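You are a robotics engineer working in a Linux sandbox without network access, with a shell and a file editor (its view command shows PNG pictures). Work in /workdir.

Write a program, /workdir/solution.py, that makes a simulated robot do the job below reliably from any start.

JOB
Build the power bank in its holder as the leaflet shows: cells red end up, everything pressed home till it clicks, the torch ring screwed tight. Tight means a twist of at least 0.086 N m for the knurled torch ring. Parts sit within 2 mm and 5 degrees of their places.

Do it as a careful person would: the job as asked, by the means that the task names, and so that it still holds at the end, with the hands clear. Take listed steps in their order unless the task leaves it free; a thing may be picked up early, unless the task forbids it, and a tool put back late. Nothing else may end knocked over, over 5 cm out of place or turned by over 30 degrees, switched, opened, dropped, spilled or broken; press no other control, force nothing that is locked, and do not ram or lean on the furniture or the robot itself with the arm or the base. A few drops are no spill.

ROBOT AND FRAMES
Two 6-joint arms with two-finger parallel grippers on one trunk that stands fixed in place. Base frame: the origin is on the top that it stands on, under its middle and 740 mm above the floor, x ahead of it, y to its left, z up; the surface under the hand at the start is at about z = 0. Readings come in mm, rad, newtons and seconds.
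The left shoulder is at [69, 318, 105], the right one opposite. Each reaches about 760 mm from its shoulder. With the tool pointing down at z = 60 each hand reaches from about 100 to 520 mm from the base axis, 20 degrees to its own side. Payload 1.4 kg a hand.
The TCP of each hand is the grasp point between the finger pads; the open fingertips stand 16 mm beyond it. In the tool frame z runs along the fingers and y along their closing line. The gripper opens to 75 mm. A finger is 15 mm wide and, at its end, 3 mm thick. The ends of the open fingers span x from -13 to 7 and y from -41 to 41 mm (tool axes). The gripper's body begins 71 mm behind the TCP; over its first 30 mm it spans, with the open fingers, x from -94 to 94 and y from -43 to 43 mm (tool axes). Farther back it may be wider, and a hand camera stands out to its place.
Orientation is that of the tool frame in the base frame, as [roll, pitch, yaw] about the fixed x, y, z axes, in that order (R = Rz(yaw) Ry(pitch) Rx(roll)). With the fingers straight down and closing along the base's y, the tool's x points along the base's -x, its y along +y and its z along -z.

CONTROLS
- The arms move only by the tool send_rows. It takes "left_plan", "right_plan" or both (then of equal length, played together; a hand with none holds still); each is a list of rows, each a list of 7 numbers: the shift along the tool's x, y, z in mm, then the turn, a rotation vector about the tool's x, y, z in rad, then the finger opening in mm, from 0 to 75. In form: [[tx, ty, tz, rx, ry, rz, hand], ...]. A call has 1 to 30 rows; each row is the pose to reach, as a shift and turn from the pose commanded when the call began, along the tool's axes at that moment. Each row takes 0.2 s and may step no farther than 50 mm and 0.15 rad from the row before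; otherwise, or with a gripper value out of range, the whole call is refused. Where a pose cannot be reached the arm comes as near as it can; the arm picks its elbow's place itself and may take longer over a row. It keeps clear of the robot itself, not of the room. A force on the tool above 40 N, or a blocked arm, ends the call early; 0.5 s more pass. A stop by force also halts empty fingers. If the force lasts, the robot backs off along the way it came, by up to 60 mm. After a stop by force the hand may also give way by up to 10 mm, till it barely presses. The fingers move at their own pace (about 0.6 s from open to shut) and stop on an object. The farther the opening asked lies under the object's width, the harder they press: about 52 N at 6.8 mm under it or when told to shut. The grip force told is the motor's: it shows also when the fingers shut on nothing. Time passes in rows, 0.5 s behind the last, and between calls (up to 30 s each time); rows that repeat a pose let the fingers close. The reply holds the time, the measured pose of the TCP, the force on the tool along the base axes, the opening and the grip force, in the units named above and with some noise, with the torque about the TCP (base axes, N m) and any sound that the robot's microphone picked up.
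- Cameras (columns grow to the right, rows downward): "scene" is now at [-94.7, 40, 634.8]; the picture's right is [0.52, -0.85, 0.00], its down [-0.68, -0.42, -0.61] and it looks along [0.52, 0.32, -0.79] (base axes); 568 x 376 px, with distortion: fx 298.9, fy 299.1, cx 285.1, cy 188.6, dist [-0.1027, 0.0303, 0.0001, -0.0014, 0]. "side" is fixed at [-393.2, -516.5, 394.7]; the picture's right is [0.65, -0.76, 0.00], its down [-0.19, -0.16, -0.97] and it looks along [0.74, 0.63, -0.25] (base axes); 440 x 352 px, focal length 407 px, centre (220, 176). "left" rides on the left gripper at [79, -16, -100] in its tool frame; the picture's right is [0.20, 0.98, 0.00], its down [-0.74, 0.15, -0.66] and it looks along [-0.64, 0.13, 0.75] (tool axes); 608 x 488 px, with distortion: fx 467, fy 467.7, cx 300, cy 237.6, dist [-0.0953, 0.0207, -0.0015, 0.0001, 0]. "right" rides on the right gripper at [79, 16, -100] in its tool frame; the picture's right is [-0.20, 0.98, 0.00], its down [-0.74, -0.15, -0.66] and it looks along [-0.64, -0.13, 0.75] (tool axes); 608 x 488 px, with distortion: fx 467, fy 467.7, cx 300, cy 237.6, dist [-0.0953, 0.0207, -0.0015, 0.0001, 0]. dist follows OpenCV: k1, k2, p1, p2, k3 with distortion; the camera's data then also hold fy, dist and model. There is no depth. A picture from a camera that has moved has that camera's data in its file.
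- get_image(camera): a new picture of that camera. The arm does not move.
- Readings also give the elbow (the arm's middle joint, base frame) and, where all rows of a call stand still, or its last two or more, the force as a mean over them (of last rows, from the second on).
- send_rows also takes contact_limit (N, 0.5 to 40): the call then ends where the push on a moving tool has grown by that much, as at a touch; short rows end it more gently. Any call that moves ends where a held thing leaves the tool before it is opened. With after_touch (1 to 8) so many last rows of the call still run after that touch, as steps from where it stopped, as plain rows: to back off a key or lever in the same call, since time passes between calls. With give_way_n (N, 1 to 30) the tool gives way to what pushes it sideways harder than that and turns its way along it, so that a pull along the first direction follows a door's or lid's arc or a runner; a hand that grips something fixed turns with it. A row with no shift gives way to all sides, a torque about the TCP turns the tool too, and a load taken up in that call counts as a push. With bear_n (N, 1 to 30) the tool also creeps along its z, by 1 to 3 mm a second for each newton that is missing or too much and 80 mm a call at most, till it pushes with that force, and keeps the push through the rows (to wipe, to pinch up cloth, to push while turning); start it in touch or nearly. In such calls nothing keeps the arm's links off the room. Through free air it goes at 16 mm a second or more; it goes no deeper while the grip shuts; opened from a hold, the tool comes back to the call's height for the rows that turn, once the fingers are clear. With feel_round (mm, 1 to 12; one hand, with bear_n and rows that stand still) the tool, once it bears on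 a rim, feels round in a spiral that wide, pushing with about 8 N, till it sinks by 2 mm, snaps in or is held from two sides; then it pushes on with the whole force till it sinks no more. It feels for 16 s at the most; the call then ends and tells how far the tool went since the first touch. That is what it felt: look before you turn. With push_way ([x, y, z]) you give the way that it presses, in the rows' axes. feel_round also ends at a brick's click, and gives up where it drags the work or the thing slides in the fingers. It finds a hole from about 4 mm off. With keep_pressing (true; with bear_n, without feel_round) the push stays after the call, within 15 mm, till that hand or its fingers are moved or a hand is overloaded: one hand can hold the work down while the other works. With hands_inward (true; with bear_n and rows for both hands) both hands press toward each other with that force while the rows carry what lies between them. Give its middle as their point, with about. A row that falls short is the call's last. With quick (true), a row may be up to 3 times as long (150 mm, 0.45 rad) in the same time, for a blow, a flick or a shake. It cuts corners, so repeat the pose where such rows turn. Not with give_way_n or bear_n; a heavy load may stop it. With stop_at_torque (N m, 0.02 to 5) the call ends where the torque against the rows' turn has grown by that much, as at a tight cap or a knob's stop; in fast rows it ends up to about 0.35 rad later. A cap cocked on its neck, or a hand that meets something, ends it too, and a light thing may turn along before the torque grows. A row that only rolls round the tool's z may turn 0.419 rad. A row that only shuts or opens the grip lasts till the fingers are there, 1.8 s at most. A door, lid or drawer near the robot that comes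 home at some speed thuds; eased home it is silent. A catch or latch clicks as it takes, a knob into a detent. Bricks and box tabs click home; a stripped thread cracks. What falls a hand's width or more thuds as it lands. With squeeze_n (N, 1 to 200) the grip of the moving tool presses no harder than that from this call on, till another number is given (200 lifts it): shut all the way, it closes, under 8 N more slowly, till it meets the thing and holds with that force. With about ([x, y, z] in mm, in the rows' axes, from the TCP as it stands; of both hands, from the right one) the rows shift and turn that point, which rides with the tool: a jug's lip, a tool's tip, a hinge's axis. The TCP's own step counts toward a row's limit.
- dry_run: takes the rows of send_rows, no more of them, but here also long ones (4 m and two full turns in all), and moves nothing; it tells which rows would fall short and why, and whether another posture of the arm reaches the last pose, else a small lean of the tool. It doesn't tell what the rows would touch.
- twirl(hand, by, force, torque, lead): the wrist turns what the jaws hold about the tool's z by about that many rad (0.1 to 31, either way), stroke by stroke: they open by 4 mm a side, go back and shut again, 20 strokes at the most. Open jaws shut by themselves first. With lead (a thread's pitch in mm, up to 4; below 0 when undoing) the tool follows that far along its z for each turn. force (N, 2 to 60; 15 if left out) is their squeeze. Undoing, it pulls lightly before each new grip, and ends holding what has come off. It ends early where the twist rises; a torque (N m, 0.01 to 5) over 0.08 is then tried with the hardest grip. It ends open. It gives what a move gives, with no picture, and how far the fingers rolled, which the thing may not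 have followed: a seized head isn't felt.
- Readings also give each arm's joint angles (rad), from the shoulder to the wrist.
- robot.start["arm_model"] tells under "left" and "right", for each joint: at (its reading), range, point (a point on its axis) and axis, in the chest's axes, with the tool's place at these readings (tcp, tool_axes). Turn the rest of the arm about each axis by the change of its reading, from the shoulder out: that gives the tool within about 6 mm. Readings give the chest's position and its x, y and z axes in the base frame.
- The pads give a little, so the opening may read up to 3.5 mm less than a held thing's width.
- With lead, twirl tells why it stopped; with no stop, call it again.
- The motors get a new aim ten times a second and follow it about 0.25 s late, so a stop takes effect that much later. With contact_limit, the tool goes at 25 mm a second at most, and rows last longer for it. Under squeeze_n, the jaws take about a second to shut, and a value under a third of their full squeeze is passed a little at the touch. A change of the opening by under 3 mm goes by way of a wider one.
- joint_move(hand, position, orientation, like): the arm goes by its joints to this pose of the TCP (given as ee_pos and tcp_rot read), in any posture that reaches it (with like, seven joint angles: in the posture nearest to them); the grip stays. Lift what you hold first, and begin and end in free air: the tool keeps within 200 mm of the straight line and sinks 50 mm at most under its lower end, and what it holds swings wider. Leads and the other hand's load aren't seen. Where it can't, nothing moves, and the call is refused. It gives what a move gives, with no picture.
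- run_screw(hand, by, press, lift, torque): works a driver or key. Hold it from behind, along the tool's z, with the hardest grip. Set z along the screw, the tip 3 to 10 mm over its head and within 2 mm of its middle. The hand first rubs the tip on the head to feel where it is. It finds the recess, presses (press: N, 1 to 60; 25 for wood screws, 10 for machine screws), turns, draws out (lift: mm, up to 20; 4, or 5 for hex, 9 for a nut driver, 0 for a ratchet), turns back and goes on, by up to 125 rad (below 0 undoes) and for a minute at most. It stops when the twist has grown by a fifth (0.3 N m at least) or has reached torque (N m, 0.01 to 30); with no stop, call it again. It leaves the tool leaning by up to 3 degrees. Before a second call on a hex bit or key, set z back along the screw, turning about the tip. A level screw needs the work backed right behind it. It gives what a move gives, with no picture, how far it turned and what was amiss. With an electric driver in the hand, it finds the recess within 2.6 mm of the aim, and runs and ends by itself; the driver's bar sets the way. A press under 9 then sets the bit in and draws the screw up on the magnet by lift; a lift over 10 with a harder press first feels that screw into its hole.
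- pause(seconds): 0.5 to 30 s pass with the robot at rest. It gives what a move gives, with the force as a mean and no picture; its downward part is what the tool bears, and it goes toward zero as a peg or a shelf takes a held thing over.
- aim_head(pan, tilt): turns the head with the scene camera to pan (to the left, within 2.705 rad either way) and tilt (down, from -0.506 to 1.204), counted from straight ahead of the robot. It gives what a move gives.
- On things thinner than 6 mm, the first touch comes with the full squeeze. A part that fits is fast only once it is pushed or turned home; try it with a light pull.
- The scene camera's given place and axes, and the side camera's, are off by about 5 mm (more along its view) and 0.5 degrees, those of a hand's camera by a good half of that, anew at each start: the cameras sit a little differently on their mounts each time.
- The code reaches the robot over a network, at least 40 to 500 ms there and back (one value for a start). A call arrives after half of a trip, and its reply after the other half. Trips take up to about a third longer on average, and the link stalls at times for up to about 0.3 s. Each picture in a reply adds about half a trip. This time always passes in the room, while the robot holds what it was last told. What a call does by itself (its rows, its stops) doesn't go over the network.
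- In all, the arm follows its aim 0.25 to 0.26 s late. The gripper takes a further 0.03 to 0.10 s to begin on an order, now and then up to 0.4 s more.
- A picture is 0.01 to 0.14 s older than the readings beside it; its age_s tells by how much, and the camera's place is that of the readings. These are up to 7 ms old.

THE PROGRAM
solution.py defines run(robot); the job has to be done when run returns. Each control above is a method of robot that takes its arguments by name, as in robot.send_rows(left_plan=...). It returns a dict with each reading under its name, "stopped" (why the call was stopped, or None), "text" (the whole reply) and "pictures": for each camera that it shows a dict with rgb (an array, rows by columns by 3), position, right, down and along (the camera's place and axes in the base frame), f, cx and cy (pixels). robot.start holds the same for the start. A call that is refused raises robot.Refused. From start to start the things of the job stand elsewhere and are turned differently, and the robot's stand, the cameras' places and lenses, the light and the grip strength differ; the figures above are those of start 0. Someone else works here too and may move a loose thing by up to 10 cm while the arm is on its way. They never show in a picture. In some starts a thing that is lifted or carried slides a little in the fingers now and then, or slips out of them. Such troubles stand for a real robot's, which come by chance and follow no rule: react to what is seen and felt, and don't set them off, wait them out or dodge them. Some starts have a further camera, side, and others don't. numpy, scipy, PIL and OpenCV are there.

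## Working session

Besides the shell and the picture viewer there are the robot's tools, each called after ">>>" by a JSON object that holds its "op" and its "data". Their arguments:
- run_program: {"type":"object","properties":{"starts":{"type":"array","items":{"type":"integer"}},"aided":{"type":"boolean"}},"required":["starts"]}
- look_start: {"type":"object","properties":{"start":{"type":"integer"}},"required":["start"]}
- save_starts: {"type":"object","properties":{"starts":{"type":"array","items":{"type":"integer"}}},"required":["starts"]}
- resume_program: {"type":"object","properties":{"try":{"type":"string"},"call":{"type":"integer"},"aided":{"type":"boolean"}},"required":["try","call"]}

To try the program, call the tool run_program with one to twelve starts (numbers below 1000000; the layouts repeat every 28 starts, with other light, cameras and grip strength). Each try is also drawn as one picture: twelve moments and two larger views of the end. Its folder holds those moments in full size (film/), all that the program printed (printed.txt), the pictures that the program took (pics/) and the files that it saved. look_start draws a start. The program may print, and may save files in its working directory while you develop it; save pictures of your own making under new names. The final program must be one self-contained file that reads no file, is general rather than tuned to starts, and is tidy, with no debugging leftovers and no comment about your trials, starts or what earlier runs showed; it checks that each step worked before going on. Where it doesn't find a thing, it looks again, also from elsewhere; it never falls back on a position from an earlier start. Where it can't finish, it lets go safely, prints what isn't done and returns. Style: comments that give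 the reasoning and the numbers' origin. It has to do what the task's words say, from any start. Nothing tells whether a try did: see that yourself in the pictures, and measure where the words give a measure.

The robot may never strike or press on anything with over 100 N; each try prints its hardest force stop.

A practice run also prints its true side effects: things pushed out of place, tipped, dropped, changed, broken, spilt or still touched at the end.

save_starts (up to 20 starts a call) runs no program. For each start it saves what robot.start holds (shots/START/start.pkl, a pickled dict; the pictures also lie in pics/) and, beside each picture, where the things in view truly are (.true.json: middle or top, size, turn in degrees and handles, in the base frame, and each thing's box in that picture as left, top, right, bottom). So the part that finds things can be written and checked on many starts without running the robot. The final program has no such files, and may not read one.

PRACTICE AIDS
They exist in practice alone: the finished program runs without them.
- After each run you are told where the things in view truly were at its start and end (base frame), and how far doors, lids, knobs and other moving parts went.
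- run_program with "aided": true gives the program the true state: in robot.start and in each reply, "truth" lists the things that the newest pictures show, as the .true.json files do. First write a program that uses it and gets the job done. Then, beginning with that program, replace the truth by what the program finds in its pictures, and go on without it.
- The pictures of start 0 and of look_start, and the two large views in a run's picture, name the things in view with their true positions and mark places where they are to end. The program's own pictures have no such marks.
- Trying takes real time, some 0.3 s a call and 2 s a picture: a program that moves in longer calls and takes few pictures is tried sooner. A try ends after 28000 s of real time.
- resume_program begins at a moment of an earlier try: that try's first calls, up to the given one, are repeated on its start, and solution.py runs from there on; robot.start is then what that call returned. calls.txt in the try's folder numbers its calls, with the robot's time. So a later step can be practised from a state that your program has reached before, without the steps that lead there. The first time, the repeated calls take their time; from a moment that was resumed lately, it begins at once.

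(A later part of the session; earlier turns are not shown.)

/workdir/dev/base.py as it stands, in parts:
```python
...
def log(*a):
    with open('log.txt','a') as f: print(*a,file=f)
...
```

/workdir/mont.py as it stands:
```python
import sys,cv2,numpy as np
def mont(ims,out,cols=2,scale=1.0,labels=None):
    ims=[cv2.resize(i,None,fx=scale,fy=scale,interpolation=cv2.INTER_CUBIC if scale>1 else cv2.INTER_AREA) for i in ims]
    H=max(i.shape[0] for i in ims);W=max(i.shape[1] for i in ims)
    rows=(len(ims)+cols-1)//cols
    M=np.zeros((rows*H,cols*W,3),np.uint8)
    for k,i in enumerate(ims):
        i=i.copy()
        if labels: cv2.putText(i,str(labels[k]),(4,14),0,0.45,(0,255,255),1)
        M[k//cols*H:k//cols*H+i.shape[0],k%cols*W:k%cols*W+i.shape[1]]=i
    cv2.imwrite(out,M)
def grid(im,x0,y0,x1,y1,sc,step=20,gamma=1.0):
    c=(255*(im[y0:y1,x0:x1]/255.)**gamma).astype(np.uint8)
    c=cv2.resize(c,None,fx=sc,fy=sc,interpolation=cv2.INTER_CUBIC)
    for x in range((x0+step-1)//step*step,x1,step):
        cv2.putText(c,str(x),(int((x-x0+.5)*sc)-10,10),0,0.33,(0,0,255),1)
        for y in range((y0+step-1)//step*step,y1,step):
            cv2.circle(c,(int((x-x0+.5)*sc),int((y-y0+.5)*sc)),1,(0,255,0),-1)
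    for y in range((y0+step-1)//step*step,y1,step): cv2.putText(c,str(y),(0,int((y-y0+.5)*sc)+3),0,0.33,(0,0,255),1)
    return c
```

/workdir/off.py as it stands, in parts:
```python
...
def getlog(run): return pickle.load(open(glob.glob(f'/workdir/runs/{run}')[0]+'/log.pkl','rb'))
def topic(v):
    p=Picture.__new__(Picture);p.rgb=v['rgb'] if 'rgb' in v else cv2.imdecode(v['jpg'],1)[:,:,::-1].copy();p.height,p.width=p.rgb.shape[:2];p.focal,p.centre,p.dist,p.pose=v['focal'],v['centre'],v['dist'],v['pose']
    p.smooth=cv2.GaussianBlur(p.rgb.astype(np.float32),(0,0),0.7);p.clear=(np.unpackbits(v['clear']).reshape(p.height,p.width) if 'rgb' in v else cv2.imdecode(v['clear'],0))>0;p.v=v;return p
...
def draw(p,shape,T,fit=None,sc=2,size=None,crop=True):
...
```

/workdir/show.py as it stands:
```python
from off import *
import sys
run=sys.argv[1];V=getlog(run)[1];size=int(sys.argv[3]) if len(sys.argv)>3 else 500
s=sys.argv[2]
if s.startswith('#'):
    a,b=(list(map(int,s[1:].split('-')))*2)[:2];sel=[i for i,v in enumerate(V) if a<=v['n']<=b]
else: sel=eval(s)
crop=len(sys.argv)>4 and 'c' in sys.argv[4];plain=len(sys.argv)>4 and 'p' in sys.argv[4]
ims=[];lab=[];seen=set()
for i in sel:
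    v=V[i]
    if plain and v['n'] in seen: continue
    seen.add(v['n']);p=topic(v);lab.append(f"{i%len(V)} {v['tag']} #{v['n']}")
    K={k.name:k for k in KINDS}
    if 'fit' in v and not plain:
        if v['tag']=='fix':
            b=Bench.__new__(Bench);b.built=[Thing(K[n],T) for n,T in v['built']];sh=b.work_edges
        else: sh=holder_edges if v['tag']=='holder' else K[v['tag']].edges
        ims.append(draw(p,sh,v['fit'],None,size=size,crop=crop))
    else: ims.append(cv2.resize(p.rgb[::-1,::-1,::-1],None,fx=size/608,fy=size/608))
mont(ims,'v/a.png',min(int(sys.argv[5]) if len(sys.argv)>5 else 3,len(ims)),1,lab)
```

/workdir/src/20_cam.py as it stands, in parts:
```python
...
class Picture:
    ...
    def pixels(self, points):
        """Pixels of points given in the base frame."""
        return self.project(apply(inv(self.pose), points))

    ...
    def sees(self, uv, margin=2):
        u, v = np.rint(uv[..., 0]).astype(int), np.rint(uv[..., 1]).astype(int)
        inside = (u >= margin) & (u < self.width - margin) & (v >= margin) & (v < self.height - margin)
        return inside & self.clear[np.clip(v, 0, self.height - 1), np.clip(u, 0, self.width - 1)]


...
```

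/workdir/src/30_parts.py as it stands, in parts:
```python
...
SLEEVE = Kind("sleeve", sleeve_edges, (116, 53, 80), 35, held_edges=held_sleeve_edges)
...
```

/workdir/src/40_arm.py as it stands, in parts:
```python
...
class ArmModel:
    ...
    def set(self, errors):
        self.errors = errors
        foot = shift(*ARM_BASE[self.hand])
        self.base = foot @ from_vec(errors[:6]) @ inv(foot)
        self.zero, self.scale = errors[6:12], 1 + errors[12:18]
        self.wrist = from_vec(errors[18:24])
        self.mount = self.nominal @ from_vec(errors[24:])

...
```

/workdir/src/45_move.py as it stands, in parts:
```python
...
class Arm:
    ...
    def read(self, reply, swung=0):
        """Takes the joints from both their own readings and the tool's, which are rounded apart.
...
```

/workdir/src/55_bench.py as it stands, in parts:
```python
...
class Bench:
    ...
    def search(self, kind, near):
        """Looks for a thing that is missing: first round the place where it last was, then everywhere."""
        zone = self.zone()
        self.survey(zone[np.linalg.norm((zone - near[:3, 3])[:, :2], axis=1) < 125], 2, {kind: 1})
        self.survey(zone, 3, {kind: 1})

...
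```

```bash
cd /workdir && python3 - <<'E'
from off import *
for run,rng in (('030_start38',[(300,316),(363,372),(495,512)]),('030_start24',[(120,140),(240,252),(404,425)]),('030_start35',[(690,730)])):
    L,V=getlog(run)
    print(run,[(i,v['tag'][:4],v['n']) for i,v in enumerate(V) if any(a<=v['n']<=b for a,b in rng)])
    if '38' in run: print([(i,v['tag'][:4],v['n']) for i,v in enumerate(V) if 363<=v['n']<=500 and v['tag']!='survey'])
    for l in L:
        if l[1]=='get_image' and any(a<=l[0]<=b for a,b in rng):
            tr=[(t['name'][-6:],t['centre'],t['tilt']) for t in l[3].get('truth',[]) if t['tilt']>1]
            if tr: print(l[0],tr)
E
```

```text
030_start38 [(73, 'cell', 303), (74, 'cell', 307), (75, 'cell', 316), (85, 'surv', 367), (86, 'surv', 371), (122, 'cell', 497), (123, 'cell', 501), (124, 'cell', 506), (125, 'cell', 511), (126, 'fix', 511)]
[(98, 'cell', 413), (102, 'cell', 428), (115, 'cell', 471), (119, 'cell', 486), (122, 'cell', 497)]
316 [('m cell', [326.0, 36.0, 41.0], 20)]
367 [('m cell', [326.0, 37.0, 41.0], 20)]
371 [('m cell', [326.0, 37.0, 41.0], 20)]
497 [('m cell', [326.0, 37.0, 41.0], 20)]
501 [('m cell', [326.0, 37.0, 41.0], 20)]
506 [('m cell', [324.0, 39.0, 59.0], 9)]
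511 [('m cell', [326.0, 331.0, 45.0], 2), ('m cell', [331.0, 293.0, 46.0], 13), ('m cell', [305.0, 332.0, 45.0], 3), ('m cell', [326.0, 312.0, 46.0], 5), ('m cell', [293.0, 273.0, 84.0], 39), ('m cell', [307.0, 313.0, 46.0], 8)]
030_start24 [(35, 'boar', 123), (36, 'boar', 127), (37, 'boar', 131), (38, 'grey', 139), (60, 'cell', 240), (61, 'cell', 244), (92, 'cell', 408), (93, 'surv', 411), (94, 'surv', 415), (95, 'surv', 418), (96, 'surv', 421), (97, 'lyin', 424)]
123 [(' board', [190.0, 532.0, 15.0], 5)]
127 [(' board', [190.0, 532.0, 15.0], 5)]
131 [(' board', [190.0, 533.0, 42.0], 5)]
139 [(' board', [213.0, 498.0, 13.0], 9)]
408 [('m cell', [327.0, 430.0, 46.0], 4), ('m cell', [249.0, 318.0, 26.0], 90), ('m cell', [327.0, 472.0, 46.0], 4), ('m cell', [302.0, 388.0, 46.0], 4)]
411 [('m cell', [327.0, 430.0, 46.0], 4), ('m cell', [249.0, 318.0, 26.0], 90), ('m cell', [327.0, 472.0, 46.0], 4), ('m cell', [302.0, 388.0, 46.0], 4)]
415 [('m cell', [327.0, 430.0, 46.0], 4), ('m cell', [249.0, 318.0, 26.0], 90), ('m cell', [327.0, 472.0, 46.0], 4), ('m cell', [302.0, 388.0, 46.0], 4)]
418 [('m cell', [327.0, 430.0, 46.0], 4), ('m cell', [249.0, 318.0, 26.0], 90), ('m cell', [327.0, 472.0, 46.0], 4), ('m cell', [302.0, 388.0, 46.0], 4)]
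421 [('m cell', [327.0, 430.0, 46.0], 4), ('m cell', [249.0, 318.0, 26.0], 90), ('m cell', [327.0, 472.0, 46.0], 4), ('m cell', [302.0, 388.0, 46.0], 4)]
424 [('m cell', [327.0, 430.0, 46.0], 4), ('m cell', [249.0, 318.0, 26.0], 90), ('m cell', [327.0, 472.0, 46.0], 4), ('m cell', [302.0, 388.0, 46.0], 4)]
030_start35 [(211, 'fix', 696), (212, 'refl', 696), (213, 'refl', 699), (214, 'refl', 707), (215, 'surv', 710), (216, 'surv', 713), (217, 'surv', 717), (218, 'surv', 720), (219, 'surv', 724), (220, 'surv', 728)]
```

```bash
cd /workdir && python3 show.py 030_start38 "[74,98,122,123,124,125]" 500 p 3 && cp v/a.png v/b.png && python3 show.py 030_start24 "[37,38,61,92,96,97]" 500 p 3 && cp v/a.png v/c.png && python3 show.py 030_start35 "#670-707" 400 c 4
```

```text
(no output)
```

View /workdir/v/b.png

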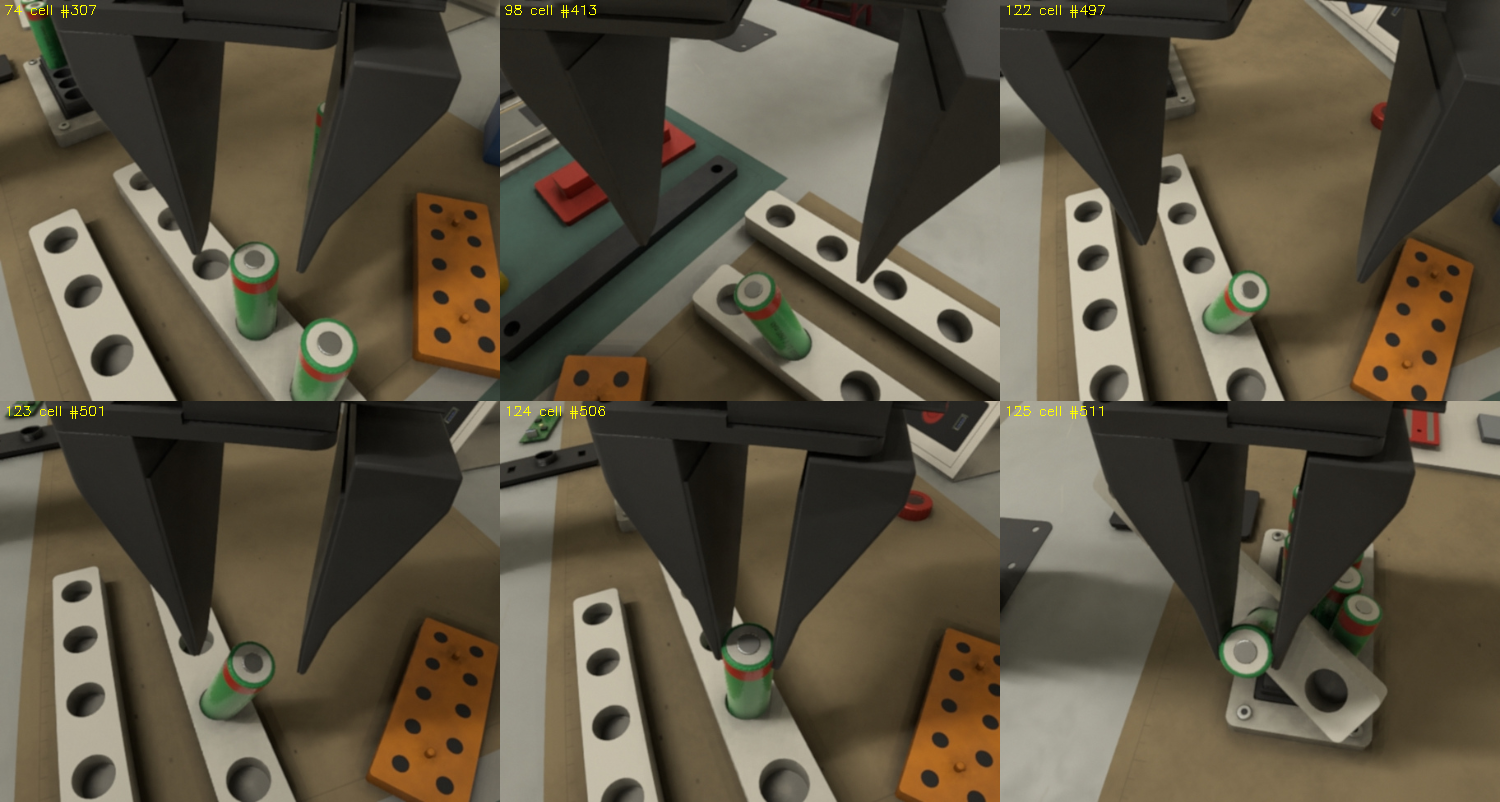

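View /workdir/v/c.png

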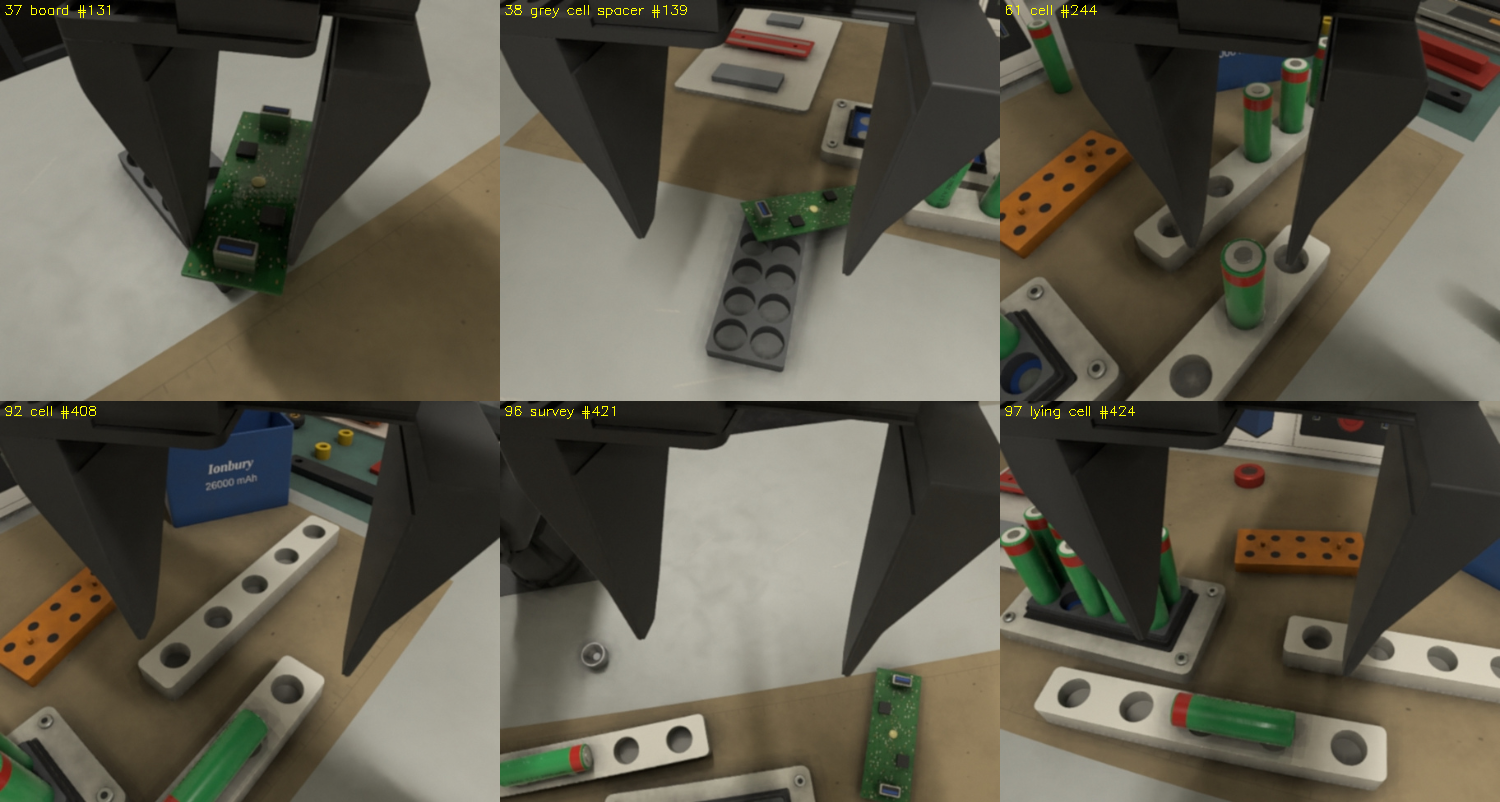

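View /workdir/v/a.png

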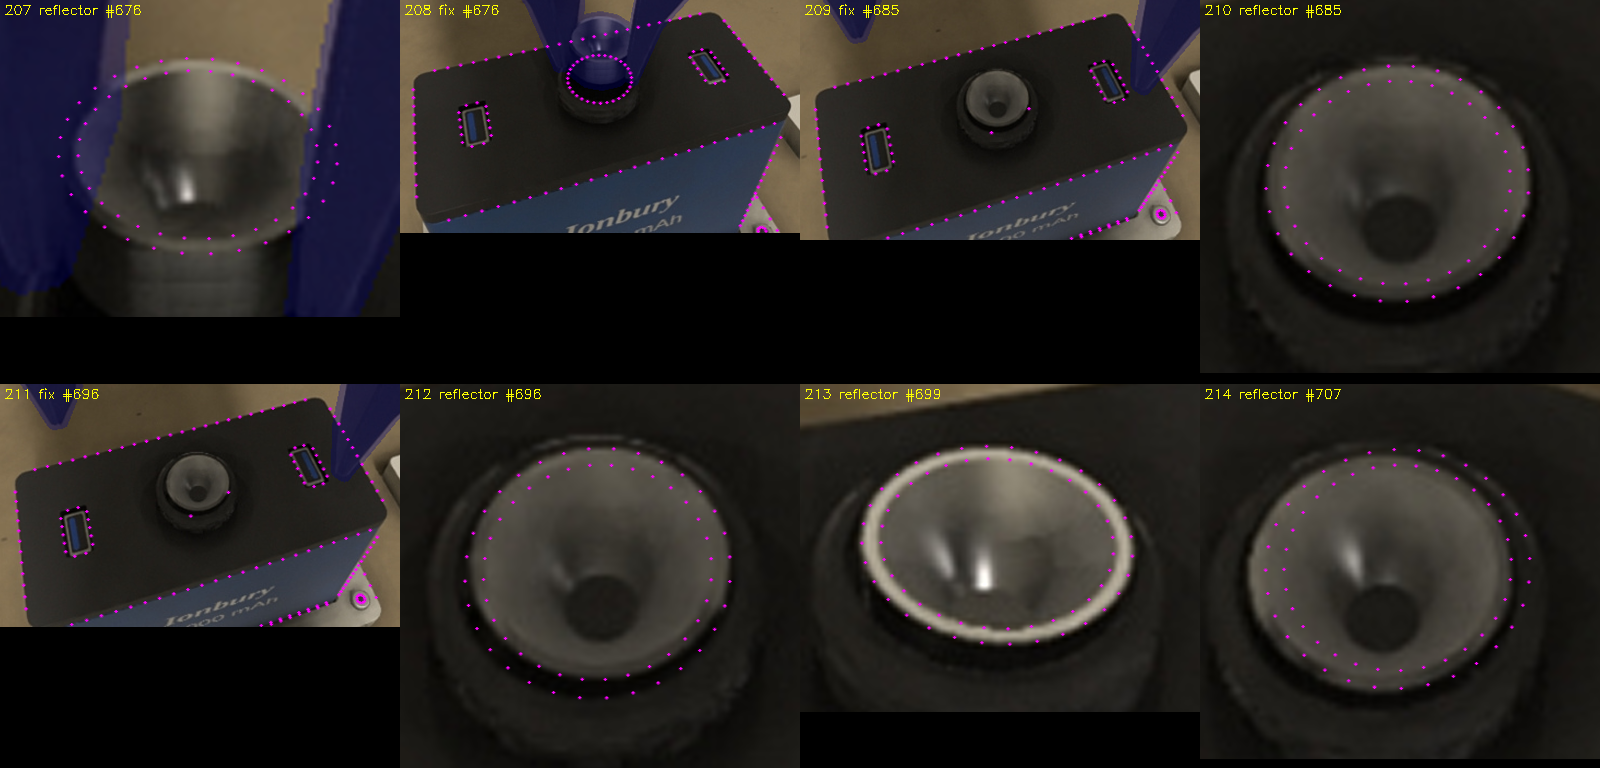

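```bash
cd /workdir && cat > t36.py <<'E'
import re,sys,glob,numpy as np
for d in sorted(glob.glob('runs/0[23]*')):
    try: L=open(d+'/log.txt').read().split('\n')
    except: continue
    out=[];name='';n=0;first=False
    for l in L:
        if l.startswith('==='): name=l.split()[1]
        if l.startswith(' at '): n+=1;k=0
        if 'left the tool' in l and l.startswith('   #'): out.append(f"OUT[{n}:{name} k{k} {re.search(r'row [0-9]+',l)[0]}]")
        m=re.match(r' held ([\d.]+) (\d+) \[(.*?)\]',l)
        if m:
            v=np.array(m[3].split(),float);k+=1
            if float(m[1])>0.6 and (abs(v[2])>(2 if k==1 else 1) or abs(v[4])>(3 if k==1 else 2)): out.append(f"{n}:{name} k{k} {v[[0,2,4]].round(1)}")
    print(d[5:],n,'picks',' | '.join(out[:9]))
E
python3 t36.py
```

```text
020_start1 0 picks 
020_start16 0 picks 
020_start24 0 picks 
021_start30 0 picks 
021_start33 0 picks 
021_start42 0 picks 
021_start44 0 picks 
021_start54 0 picks 
021_start55 0 picks 
022_start16 0 picks 
023_start0 3 picks OUT[3:cell k0 row 7]
023_start27 17 picks 1:blue k1 [ 2.9 -2.7 -0. ]
023_start3 16 picks 16:sleeve k1 [ 0.7  6.8 -1.9]
024_start0 0 picks 
024_start27 0 picks 
024_start3 0 picks 
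025_start0 4 picks 1:sleeve k1 [ 0.2  2.4 -1. ] | 3:reflector k2 [-2.4  1.1  1.1]
025_start3 4 picks 1:sleeve k1 [-1.4  2.6 -0.9]
025_start4 0 picks 
026_start0 4 picks 3:reflector k12 [ 1.1 -2.8  4.8]
026_start3 4 picks 1:sleeve k1 [-1.4  2.8 -1. ]
026_start8 0 picks 
027_start0 0 picks 
027_start1 0 picks 
027_start3 0 picks 
028_start29 15 picks 
028_start3 23 picks 16:sleeve k1 [ 0.6  3.2 -1.1] | 19:torch k12 [ 0.3 -1.   0.3]
028_start33 21 picks 13:orange k2 [ 0.3 -4.5 -1. ] | 20:torch k3 [-0.7  1.   0. ] | OUT[21:torch k3 row 17]
029_start29 4 picks 1:sleeve k1 [ 2.4  3.3 -1.9] | 1:sleeve k4 [ 1.4 -1.5 -1.5] | 2:cover k1 [ 1.8 -2.5 -1.1]
029_start35 0 picks 
029_start38 3 picks 2:sleeve k4 [ 0.9 -1.9 -0.8] | 2:sleeve k5 [-0.8  1.9  1. ]
030_start24 13 picks OUT[2:grey k1 row 8] | OUT[7:cell k0 row 7]
030_start35 19 picks 16:sleeve k1 [-6.9 12.1  0.2]
030_start38 15 picks OUT[10:cell k0 row 7] | 13:cell k1 [ 2.7  4.  -5.5] | 13:cell k2 [ 33.6  16.4 -37.8] | 13:cell k3 [ 0.6 -1.4 -0.6] | 13:cell k17 [-1.8 -3.1  0.4] | 15:cell k1 [-3.7  4.8  3.9] | 15:cell k2 [ 3.2 -2.4 -8. ]
```

```bash
cd /workdir && grep -nE "held|===| at |entered|MISSED" runs/026_start0/log.txt | head -20 | cut -c1-120;  grep -nE "held|===| at " runs/025_start0/log.txt | head -8| cut -c1-120; awk '/=== orange/,/=== cover/' runs/030_start35/log.txt | sed -E 's/ +/ /g' | cut -c1-130 | grep -v lined
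```

```text
16:=== sleeve t 106.2 call 64
23: at [-1.09  1.68  5.9  -0.33  0.43 -0.16]
24: held 1.0 15 [-0.18  0.77  1.89  1.61 -0.38  0.13] 52.7
25: held 0.0 0 [0. 0. 0. 0. 0. 0.] 53.3
27: held 0.0 0 [0. 0. 0. 0. 0. 0.] 53.3
30: entered [-0.59  1.79 -4.23  0.87  0.41  0.01] False
31: held 0.0 0 [0. 0. 0. 0. 0. 0.] 52.6
34: held 0.0 0 [0. 0. 0. 0. 0. 0.] 52.6
37: held 0.0 0 [0. 0. 0. 0. 0. 0.] 52.6
42: entered [-4.39  0.43 17.74  1.43  3.37 -0.  ] True
46:=== cover t 190.8 call 110
51: at [ 0.54 -0.35  0.75  0.17  0.04  0.1 ]
52: held 0.95 99 [ 0.24 -0.04 -0.01 -0.09 -0.    0.1 ] 52.0
53: held 0.95 98 [-0.21 -0.09  0.23 -0.24  0.18  0.02] 52.0
55: held 0.98 102 [ 0.17  0.06 -0.11  0.03 -0.14  0.01] 52.0
58: entered [-0.07 -0.51 -2.8   0.66 -0.07  0.27] False
63:=== reflector t 237.6 call 139
68: at [ 0.39 -0.39  1.67  0.09  0.17  0.18]
69: held 0.78 29 [-1.19  0.3  -0.06 -0.05  0.72  0.01] 17.8
70: held 0.92 33 [-0.21 -0.31  0.91  0.09 -1.03  0.01] 17.8
15:=== sleeve t 141.2 call 91
24: at [-0.19 -0.32  1.89  0.09 -0.12  0.12]
25: held 1.0 20 [ 0.2   1.56  2.35  2.75 -1.    0.36] 53.3
26: held 0.71 15 [ 0.56  0.09  0.43  0.12 -0.46 -0.03] 52.9
28: held 1.0 20 [-0.7   0.05 -0.45 -0.05  0.48  0.07] 52.9
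32: held 1.0 21 [ 0.2   0.06  0.13  0.07 -0.18 -0.07] 52.9
37: held 1.0 21 [ 0.2   0.15 -0.38  0.04 -0.24  0.17] 52.8
45:=== cover t 234.1 call 145
=== orange cell spacer t 705.7 call 395
 fix 0.93 135 [-0.93 -0.26 -0.75 0.06 -0.06 -0.06] sd [0.1 0.04 0.18]
 measure cell 0.69 [ 0.43 -0.2 -0. 0. 0. -0. ] 
 measure cell 0.81 [-0.26 -1.8 0. 0.01 -0.01 0. ] 
 measure cell 0.97 [ 0.53 -0.32 -0. -0. 0. -0. ] 
 measure cell 1.0 [ 0.42 -0.99 -0. 0.01 0. 0. ] 
 measure cell 1.0 [ 0.39 -0.28 -0.02 -0. 0.01 0. ] 
 measure cell 0.69 [ 0.62 0.31 -0.01 -0. 0. 0. ] 
 measure cell 0.75 [ 0.67 2.13 -0. -0.01 -0. -0. ] 
 measure cell 0.94 [ 0.76 -0.12 0. -0. -0. -0. ] 
 measure cell 1.0 [ 0.53 -0.12 -0.01 -0. 0.01 -0. ] 
 measure cell 1.0 [ 0.52 0.08 -0.01 -0. 0. 0. ] 
 drag [ 2.12 -0.71 0. ] [ 2.12 -0.71 0. ]
 drag [ 2.12 -0.71 0. ] [-1.13 -0.55 0. ]
 drag [-1.8 0.28 -0. ] [-1.8 0.28 -0. ]
 drag [-1.8 0.28 -0. ] [ 2.66 -0.09 0. ]
 fix 0.92 133 [-0.09 0.16 -0.24 0.12 -0.02 0.21] sd [0.1 0.04 0.18]
 measure cell 0.66 [ 0.47 -0.16 -0. 0. 0. 0. ] 
 measure cell 0.78 [ 0.12 0.91 0. -0.01 -0. -0. ] 
 measure cell 0.91 [ 0.63 -0.21 0. 0. -0. 0. ] 
 measure cell 1.0 [ 0.48 -0.9 0. 0.01 -0. 0. ] 
 measure cell 1.0 [ 0.48 -0.21 -0.01 -0. 0.01 -0. ] 
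 measure cell 0.69 [ 0.56 0.33 -0. -0. 0. 0. ] 
 measure cell 0.84 [ 0.59 -1.61 0. 0.01 -0.01 0. ] 
 measure cell 0.84 [ 0.76 -0.06 -0. -0. 0. -0. ] 
 measure cell 1.0 [ 0.62 -0.04 -0. -0. 0. -0. ] 
 measure cell 1.0 [ 0.57 0.23 -0.01 -0. 0.01 0. ] 
 drag [-1.62 -0.56 -0. ] [-1.62 -0.56 -0. ]
 drag [-1.62 -0.56 -0. ] [ 2.4 1.37 -0. ]
 fix 0.92 133 [-0.25 -0.89 -0.01 -0.04 -0.09 -0.02] sd [0.1 0.04 0.18]
 measure cell 0.66 [ 0.49 -0.14 -0. 0. 0. -0. ] 
 measure cell 0.81 [ 0.11 0.89 0. 0. -0. 0. ] 
 measure cell 0.97 [ 0.6 -0.19 0. 0. -0. 0. ] 
 measure cell 1.0 [ 0.46 -0.91 -0.01 0. 0. -0. ] 
 measure cell 1.0 [ 0.4 -0.24 -0.01 0. 0.01 0. ] 
 measure cell 0.66 [ 0.67 0.33 -0. -0. 0. -0. ] 
 measure cell 0.72 [ 0.05 1.14 0. -0. -0.01 -0. ] 
 measure cell 0.91 [ 0.72 -0.08 -0. -0. -0. 0. ] 
 measure cell 1.0 [ 0.51 -0.07 -0.01 -0. 0. 0. ] 
 measure cell 1.0 [ 0.51 0.18 -0.01 -0. 0.01 0. ] 
 inspect True [405.67 148.16 1.28 -0.37 0.23 89.44] moved [-0.89 0.03 -0.35] things 9
 grip 0.2 left [0. 0. 2.5 0. 0. 0. ] 60.0 q [-32.79 24.43 7.29 -40.38 1.14 -58.5 ]
 close 0.97 168 [-0.83 -0.44 0.46 -0.29 0.43 -0.03]
 at [-0.09 -0.7 0.77 0.11 0.04 0.17]
 held 0.99 158 [ 1.64 -0.11 0.1 0.01 -0.1 -0.08] 43.0
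 held 0.99 158 [ 0.06 0.02 -0.09 0.04 -0.03 -0.02] 43.0
 fix 0.85 63 [-1.3 -0.95 -1.29 0.12 0.02 -0.36] sd [0.15 0.1 0.38]
 held 0.99 159 [ 0.02 0.01 -0.03 0.02 -0.04 -0.01] 43.0
 fix 1.0 14 [ 0.25 0.76 -0.38 0.14 0.06 0.18] sd [0.64 0.1 0.52]
 entered [ 0.47 0.5 -0.06 0.2 -0.23 -0.09] False
 MISSED
 held 0.99 159 [-0.02 -0.01 0.03 -0.03 0.02 -0. ] 43.0
 fix 1.0 14 [ 0.18 0.17 -0.05 0.03 0.02 0.11] sd [0.88 0.11 0.62]
 entered [-0.07 0.16 0.12 0.2 -0.18 -0.08] False
 MISSED
 held 0.99 158 [ 0.02 0.01 -0.03 0.01 -0.02 0.01] 43.0
 fix 1.0 14 [ 0.02 -0.21 0.06 -0.04 -0.01 -0.01] sd [1.05 0.12 0.72]
 entered [ 0.34 -0.16 -4.33 0.59 -0.16 0.36] False
 # 454 send_rows {'heard': 'snap'}
 pushed 14 [ 0.08 0.05 1.04 0.22 -0.22 0.07] True
 fix 0.94 103 [-0.66 0.09 0.05 0. 0.02 0.09] sd [0.11 0.05 0.21]
 measure orange cell spacer 1.0 [-0.24 -0.37 0.31 0.13 0.28 0.08] [([315.0, 330.0, 78.0], 90.0, 0)]
=== red contact plate t 815.0 call 458
 inspect True [429.18 578.03 13.37 -0.77 -0.03 92.55] moved [-1.97 -2.43 -2.14] things 8
 grip 2.4 left [ 0. 0. -1.22 0. -10. 0. ] 54.0 q [ 40.91 38.5 -17.36 -36.06 7.6 50.26]
 close 0.96 125 [-0.08 0.44 -0.14 0.96 -0.28 0.09]
 at [ 0.14 0.72 0.65 0.31 0.05 -0.03]
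 held 0.98 120 [ 0.27 -0.09 -0.49 1.03 -0.25 0.05] 36.6
 held 0.97 119 [-0.12 0. 0.14 -0.06 0.15 -0.03] 36.6
 fix 0.98 122 [ 0.27 0.79 0.33 0.1 -0.07 0.16] sd [0.21 0.19 0.14]
 held 0.93 114 [-0.09 -0.05 0.07 0.02 0. 0.05] 36.6
 fix 1.0 28 [-0.13 -0.54 -0.1 -0.17 -0.08 -0.16] sd [0.31 0.09 0.27]
 entered [ 0.19 -0.45 -2.36 0.61 0.03 0.18] False
 fix 0.92 167 [ 0.42 -0.57 -0.3 -0.06 0.03 0.23] sd [0.08 0.04 0.14]
 measure red contact plate 0.99 [-0.36 -0.01 0.9 -0.15 0.42 0.07] [([315.0, 330.0, 81.0], -90.0, 0)]
=== board t 850.5 call 483
 inspect False [388.6 379.22 1.41 2. -1.49 89.23] moved [0. 0. 0.] things 7
 inspect True [384.27 424.65 -0.01 0.3 1.46 89.63] moved [ 0.02 -1.18 2.09] things 7
 grip 0.3 left [0. 0. 1.5 0. 0. 0. ] 52.0 q [ 29.89 19.03 15.83 -41.93 0.45 58.67]
 close 0.88 87 [ 1.1 -0.35 -0.8 -0.93 -0.32 0.34]
 at [-0.12 0.54 0.54 -0.05 0.18 -0.19]
 held 0.83 69 [-1.09 -0.19 0.76 -1.06 -0.2 -0.31] 35.1
 held 0.82 68 [-0.15 -0.01 0.26 0.36 0.26 0.11] 35.1
 fix 0.93 53 [ 0.65 1.08 -1.16 0.2 0.07 0.2 ] sd [0.11 0.24 0.33]
 held 0.82 68 [ 0.16 -0.07 -0.07 -0.88 -0.39 -0.09] 35.1
 fix 0.98 48 [-0.54 -0.8 0.63 -0.08 0.01 -0.21] sd [0.3 0.06 0.32]
 entered [-0.27 0.15 -2.24 -0.8 0.1 0.22] False
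 # 509 send_rows {'heard': 'snap'}
 pushed 14 [-0.26 -0.92 -0.13 -1.04 0.12 0.12] True
 fix 0.9 166 [-0.08 -0.23 0.06 0.12 0.14 0.13] sd [0.08 0.04 0.16]
 measure board 0.88 [-0.46 -0.03 0.05 0.25 0.55 -0.07] [([315.0, 330.0, 90.0], -90.0, 0)]
=== sleeve t 891.0 call 513
 inspect True [503.95 82.61 -4.55 -2.84 -2.31 93.91] moved [ 5.22 -3.99 -3.7 ] things 6
 grip 2.2 left [ 0. 3.91 35.34 10. 0. 0. ] 75.0 q [-35.65 41.14 -24.32 -36.05 9.34 -51.98]
 close 0.76 51 [ 0.68 -0.23 -2.07 -0.67 -0. -0.08]
 at [-0.18 -0.22 -0.78 -0.39 -0.09 -0.01]
 held 0.97 83 [-6.91 -1.62 12.08 -2.53 0.19 0.24] 52.8
 held 0.89 75 [-0.25 0.01 0.12 0.01 -0.15 -0. ] 52.8
 fix 1.0 60 [-0.43 0.23 0.21 -0. 0.15 0.13] sd [0.25 0.25 0.67]
 held 0.89 75 [ 0.04 0.01 0. 0.02 -0.05 -0.06] 52.8
 fix 1.0 14 [-0.1 -0.37 0.03 -0.05 -0. -0.1 ] sd [0.7 0.11 0.74]
 entered [ 0.36 -0.54 -6.44 -1.42 0.07 0.04] False
 held 0.53 46 [ 1.12 5.35 -1.62 4.1 0.63 -0.07] 52.8
 fix 1.0 11 [-0.03 -0.28 0.06 -0.04 0. -0.01] sd [0.92 0.11 0.84]
 tilted 3.7414196018232726 -2.8442966898806112
 held 0.51 43 [ 0.36 -2.59 0.79 -2.01 -0.17 -0.02] 52.8
 fix 1.0 10 [-0.15 -1.15 0.29 -0.2 0.01 -0.02] sd [1.04 0.15 0.93]
 tilted 1.3879100003598457 -3.8569860305306527
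 held 0.5 43 [ 0.7 -0.25 0.36 -0.21 -0.42 0.05] 52.8
 fix 1.0 12 [ 0.06 1.22 -0.36 0.21 -0.01 0. ] sd [1.14 0.15 0.99]
 entered [ 0.05 0.02 0.09 -0.68 -0.18 0.02] False
 MISSED
 held 0.49 41 [ 0.07 1.77 0.06 1.68 0.14 -0.04] 52.7
 fix 1.0 11 [-0.18 0. -0.02 0.01 0.01 -0.07] sd [1.23 0.15 1.06]
 tilted 1.3033728328444742 -4.587510426149198
 held 0.52 44 [-0.03 -0.44 0.07 -0.34 0.04 -0.01] 52.7
 fix 1.0 10 [-0.28 -0.71 0.16 -0.12 0.02 -0.08] sd [1.32 0.18 1.13]
 entered [-0.36 0.65 0.83 -0.71 0.19 0.06] False
 MISSED
 held 0.44 44 [ 6.55 -0.94 -25.09 1.8 0.41 0.13] 52.7
 fix 1.0 11 [ 0.31 0.53 -0.13 0.08 -0.01 0.11] sd [1.39 0.18 1.18]
 entered [ 0.08 0.9 0.07 0.46 0. -0.03] False
 MISSED
 held 0.49 42 [ 0.12 1.61 -0.25 1.33 -0.08 -0.01] 52.7
 fix 1.0 10 [-0.02 0.14 -0.04 0.03 -0. -0.01] sd [1.47 0.18 1.24]
 entered [ 0.81 2.83 -0.35 1.74 -0.13 -0.1 ] False
 MISSED
 held 0.4 42 [ 13.21 -2.86 -25.01 0.96 0.14 -0.1 ] 52.3
 fix 0.9 9 [-0.08 -0.48 0.11 -0.08 0.01 -0.02] sd [1.54 0.21 1.3 ]
 entered [ 0.04 2.24 0.23 0.52 -0.11 -0.12] False
 MISSED
 held 0.48 47 [ 3.15 -0.93 -24.17 2.38 0.21 -0.04] 52.3
 fix 0.0 0 [0. 0. 0. 0. 0. 0.] sd [1.64 0.74 1.36]
 tilted 7.578457436880084 19.084033567883775
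 held 0.49 45 [ -8.32 -16.07 -19.22 -8.97 0.93 0.01] 52.3
 fix 0.58 11 [ 0.03 0.48 -0.73 0.06 -0.1 -0.07] sd [1.62 0.39 0.98]
 tilted 1.8714881082434212 16.89049786879151
 held 0.42 39 [ 6.18 -0.45 -24.37 0.47 -0.82 -0.14] 52.3
 fix 1.0 14 [ 0.08 0.82 -0.4 0.15 -0. 0.03] sd [1.62 0.14 1.31]
 entered [-0.04 -5.08 -5.63 -1.33 -0.11 0.14] False
 pushed 14 [ 3.23 -10.02 -9.74 -3.04 -0.9 -0.07] False
 pushed 21.0 [ 4.49 -8.89 -17.62 -3.59 -1.14 -0.19] False
 fix 0.94 48 [-0.46 -0.56 -0.02 -0.09 -0.02 -0.19] sd [0.14 0.07 0.33]
 measure sleeve 0.76 [ 0.7 0.66 0.21 0.37 0.73 -0.02] []
=== cover t 1045.4 call 604
```

```bash
cd /workdir && python3 - <<'E'
from off import *
for run,n in (('030_start38',310),('030_start24',247),('030_start24',133),('023_start0',None)):
    L,V=getlog(run)
    if n is None: n=next(l[0] for l in L if 'left the tool' in str(l[3].get('stopped')))
    print(run)
    for l in L:
        if n-4<=l[0]<=n+1 and 'left_ee_pos' in l[3]:
            r=l[3];print(l[0],l[1],l[2] if l[1]=='send_rows' else '',r['clock'],r['left_ee_pos'],r['left_grip_width'],r['left_finger_force'],r['left_ft_force'],r.get('heard'))
E
```

```text
030_start38
306 send_rows {} 552.3 [320.2, 45.1, 92.3] 34.0 0.0 [0.2, 0.0, -0.1] None
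308 send_rows {} 554.6 [322.5, 45.2, 81.6] 34.0 0.1 [2.3, -1.2, 0.5] None
309 send_rows {'squeeze_n': 200} 555.7 [322.6, 45.5, 81.6] 16.7 52.2 [0.2, -0.7, -0.2] None
310 send_rows {} 558.4 [322.1, 45.5, 105.8] 0.3 39.9 [-0.5, 0.5, -1.1] None
311 send_rows {} 560.5 [322.4, 45.7, 115.3] 0.3 39.7 [-0.3, 0.4, -0.6] None
030_start24
243 send_rows {} 378.8 [250.3, 296.3, 93.6] 34.4 0.0 [-1.3, -0.8, -0.6] None
245 send_rows {} 380.5 [249.2, 294.5, 79.4] 34.4 0.1 [-2.5, 1.7, -1.3] None
246 send_rows {'squeeze_n': 200} 381.4 [249.7, 294.4, 79.2] 16.8 55.0 [2.2, -0.5, 0.9] None
247 send_rows {} 383.5 [250.6, 293.8, 104.8] 0.0 41.4 [0.6, 0.4, -0.2] None
248 send_rows {} 385.5 [250.2, 293.5, 113.0] 0.0 41.9 [-4.5, 0.3, -5.1] None
030_start24
129 send_rows {'squeeze_n': 200} 202.6 [219.3, 504.0, 31.5] 35.0 55.3 [0.3, 1.2, 1.5] None
130 send_rows {} 204.4 [219.9, 503.5, 59.1] 35.0 55.3 [-1.6, -3.0, -1.9] None
133 send_rows {} 206.7 [232.6, 516.2, 120.1] 0.0 42.4 [2.5, 3.2, 2.1] None
134 send_rows {} 208.3 [231.9, 515.6, 120.5] 0.0 42.8 [0.2, 1.0, -0.1] None
023_start0
170 send_rows {} 276.6 [264.5, 229.0, 91.5] 33.9 0.0 [-2.7, -0.2, -1.3] None
172 send_rows {} 278.9 [264.8, 230.1, 76.3] 33.9 0.1 [-1.2, 0.2, -1.9] None
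173 send_rows {'squeeze_n': 200} 280.1 [265.1, 229.7, 76.2] 16.7 52.0 [-0.8, 0.6, 0.3] None
174 send_rows {} 282.1 [265.9, 230.3, 102.1] 0.0 38.8 [0.7, -0.2, -0.2] None
```

```bash
cd /workdir && python3 - <<'E'
from off import *
L,V=getlog('030_start35')
idx=[i for i,v in enumerate(V) if v['tag']=='sleeve'];print([(i,V[i]['n']) for i in idx])
ims=[];lab=[]
for i in [idx[k] for k in (1,2,4,5,7,10)]:
    v=V[i];p=topic(v);ims.append(draw(p,SLEEVE.held_edges if i!=idx[1] else SLEEVE.edges,v['fit'],None,size=560,crop=False));lab.append(f"{i} #{v['n']}")
mont(ims,'v/a.png',3,1,lab)
E
```

```text
[(156, 518), (157, 522), (158, 529), (159, 532), (161, 536), (163, 540), (165, 542), (167, 544), (169, 551), (171, 553), (173, 562), (175, 568), (177, 578), (179, 588), (181, 590), (183, 592), (186, 604)]
```

View /workdir/v/a.png

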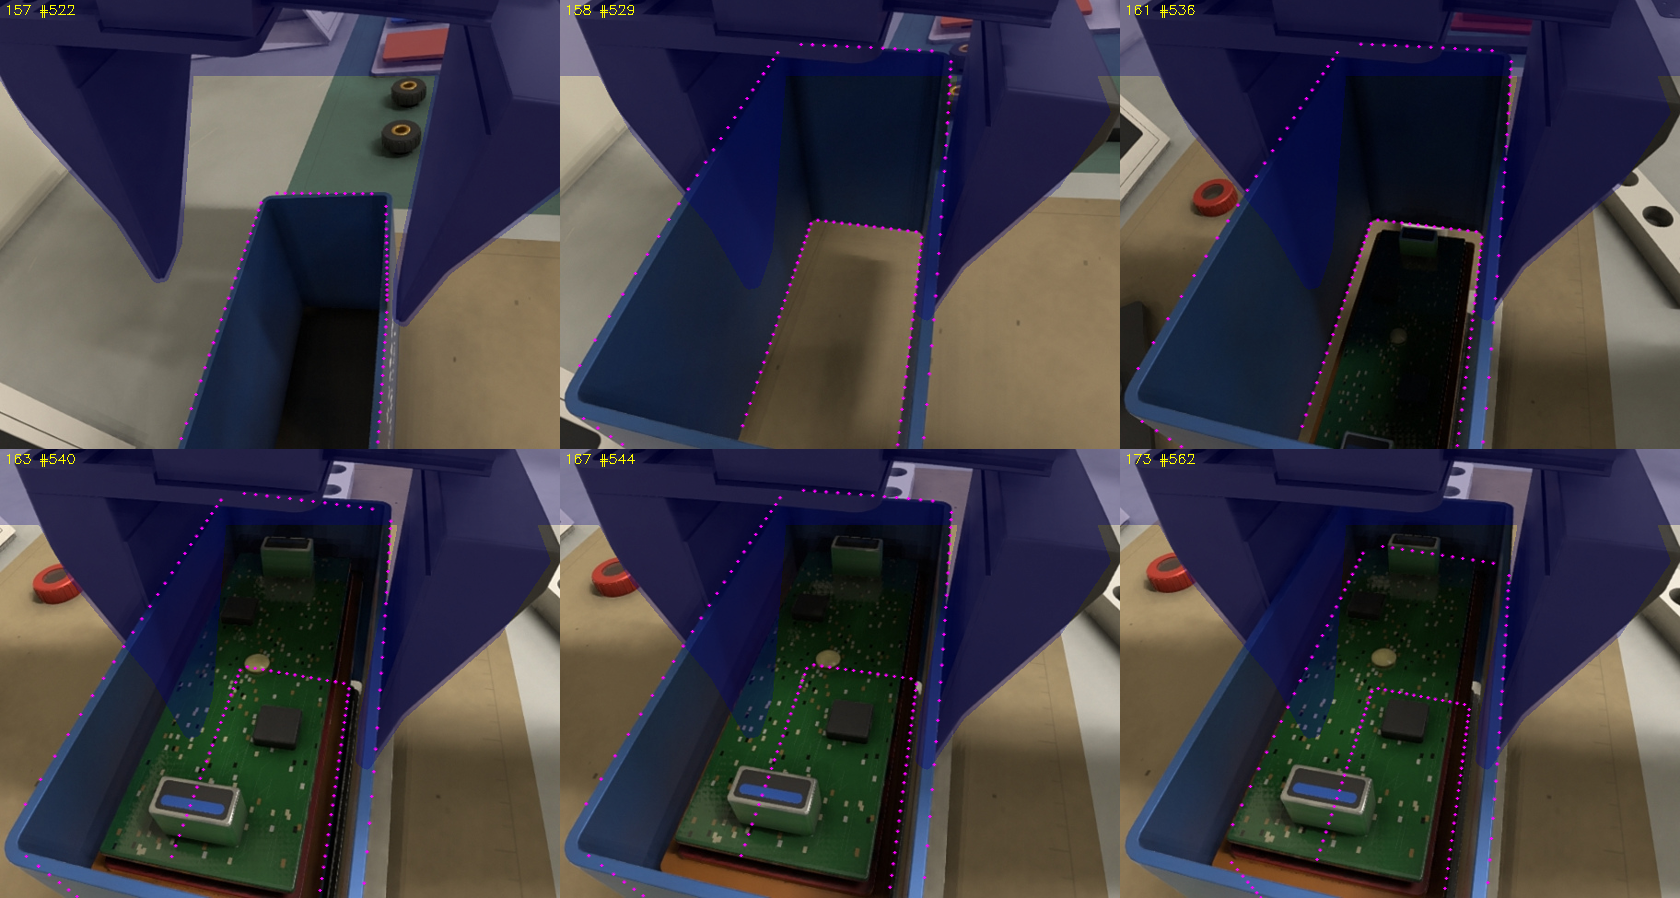

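```bash
cd /workdir
awk '/does not go in/,/no lying cell/' runs/030_start38/log.txt | sed -E 's/ +/ /g' | cut -c1-150 | grep -v "dry_run\|lined" | head -50
python3 - <<'E'
import re,glob,numpy as np
cl=[];he=[]
for d in sorted(glob.glob('runs/02[38]*')+glob.glob('runs/030*')):
    name=''
    for l in open(d+'/log.txt'):
        if l.startswith('==='): name=l.split()[1]
        if l.startswith(' at '): k=0
        m=re.match(r' (held|close) ([\d.]+) (\d+) \[(.*?)\]',l)
        if m and name=='cell':
            v=np.r_[float(m[2]),np.array(m[4].split(),float)]
            if m[1]=='close': cl.append(v)
            else:
                if k==0: he.append(v)
                k+=1
np.set_printoptions(precision=2,suppress=True,linewidth=200)
for a in (cl,he):
    a=np.array(a);print(len(a),np.sort(a[:,0])[:14]);print(np.percentile(a,[0,2,50,98,100],axis=0))
E
```

```text
TROUBLE the cell does not go in [('persist', 2015), ('put_in', 1916), ('set_in', 1897), ('enter', 1837)]
 held 0.77 33 [-1.84 0.65 -3.14 0.59 0.35 -0.49] 17.0
 inspect False [258. 310.09 57.39 -12.1 3.36 94.93] moved [0. 0. 0.] things 9
 surveyed [0]
 surveyed [0]
 surveyed [0]
 inspect True [ 221.96 275.42 0.07 -0.88 -0.42 -128.53] moved [ 0.22 -0.07 0.06] things 10
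 grip 6.9 left [ 0. 0. 6.31 58.6 -0. 170.19] 34.0 q [-34.46 -26.19 60.75 -37.01 35.77 87.49]
 close 0.48 31 [ 1.7 -0.97 0.09 0.01 -0.87 0.71]
 at [-0.96 -1.08 -0.3 0.19 -0.18 0.12]
 held 0.32 17 [ 4.29 -0.87 -9.29 -1.21 -4.32 1.16] 16.6
 held 0.67 18 [-0.06 -0.1 0.55 -0.82 1.12 0.87] 16.6
 inspect False [402.64 336.02 0. 0. 0. 0. ] moved [0. 0. 0.] things 9
 surveyed [0]
 inspect True [429.63 363.94 -0.01 0.8 -1.79 48. ] moved [-1.13 -0.07 -0.07] things 10
 make way lying cell
 inspect True [429.21 363.23 -0.01 0.99 -2.22 48.14] moved [-0.42 -0.71 0. ] things 10
 grip 0.1 left [0. 0. 3. 0. 0. 0.] 34.0 q [ 13.41 32.1 -2.73 -30.86 0.29 37.18]
 close 0.73 47 [ 0.45 -0.15 0.05 -0. 0.56 -0.44]
 at [-0.81 0.31 0.61 0.1 -0.08 -0.17]
 held 0.84 32 [-3.74 -0.6 4.77 0.52 3.89 0.17] 16.9
 held 0.89 32 [ 3.24 0.39 -2.35 -1.62 -8.01 -0.04] 16.9
 inspect False [237.33 310.97 31.71 -2.36 -0.93 90.04] moved [0. 0. 0.] things 9
 surveyed [0]
 surveyed [0]
 surveyed [0]
 surveyed [0]
 surveyed [0]
TROUBLE no lying cell was found [('persist', 2015), ('put_in', 1913), ('fetch', 1739), ('stand_up_cell', 1727), ('fetch', 1741)]
84 [0.48 0.57 0.73 0.88 0.93 0.96 0.96 0.98 0.98 0.98 0.98 0.98 1.   1.  ]
[[ 0.48 -4.38 -3.46 -2.21 -0.86 -0.87 -0.44]
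 [ 0.68 -3.2  -3.19 -0.96 -0.58 -0.42 -0.02]
 [ 1.   -0.57 -0.17  0.01 -0.05  0.22  0.  ]
 [ 1.    1.63  1.09  0.79  0.29  0.78  0.02]
 [ 1.    3.07  1.71  0.87  0.48  1.46  0.71]]
81 [0.32 0.66 0.78 0.79 0.8  0.8  0.8  0.81 0.81 0.83 0.84 0.84 0.84 0.85]
[[ 0.32 -3.74 -1.91 -9.29 -1.71 -5.47 -0.16]
 [ 0.73 -0.75 -1.62 -1.28 -1.44 -2.63 -0.07]
 [ 0.93  1.46  0.01 -0.44  0.26 -0.96  0.  ]
 [ 1.    4.27  1.91  1.77  1.8  -0.3   0.28]
 [ 1.    4.43  3.26  4.77  3.04  3.89  1.16]]
```

```bash
cd /workdir && cat > t37.py <<'E'
from off import *
# collect pictures that show a non-upright cell, with truth
out=[]
for run in ('030_start24','030_start38','025_start3'):
    L,V=getlog(run);tr={l[0]:l[3].get('truth',[]) for l in L if l[1]=='get_image'};seen=set()
    for i,v in enumerate(V):
        if v['n'] in seen or v['width']<25: continue
        seen.add(v['n']);p=topic(v)
        for t in tr.get(v['n'],[]):
            if 'lithium' in t['name'] and t['tilt']>16 and p.sees(p.pixels(np.array([t['centre']])),15)[0]:
                out.append((run,i,v,t))
print(len(out));print(collections.Counter((o[0],tuple(o[3]['centre']),o[3]['tilt']) for o in out));print(out[0][3])
pickle.dump(out,open('v/stray.pkl','wb'))
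ims=[];lab=[]
for run,i,v,t in out[::max(1,len(out)//28)]:
    p=topic(v);u=p.pixels(np.array([t['centre']]))[0];ims.append(cv2.getRectSubPix(p.rgb[:,:,::-1].copy(),(200,200),tuple(map(float,u)))[::-1,::-1].copy());lab.append(f"{run[-2:]} {i}")
mont(ims,'v/a.png',8,1,lab)
E
python3 t37.py
```

```text
236
Counter({('030_start24', (249.0, 318.0, 26.0), 90): 134, ('030_start38', (-125.0, 395.0, -731.0), 90): 60, ('030_start38', (326.0, 37.0, 41.0), 20): 19, ('030_start38', (222.0, 275.0, 9.0), 90): 13, ('030_start38', (429.0, 362.0, 9.0), 90): 5, ('025_start3', (398.0, 192.0, 9.0), 90): 3, ('030_start38', (326.0, 36.0, 41.0), 20): 2})
{'name': 'lithium cell', 'centre': [249.0, 318.0, 26.0], 'size': [18.0, 18.0, 65.0], 'yaw': 5.0, 'tilt': 90, 'foot_top_z': [13.0, 39.0]}
```

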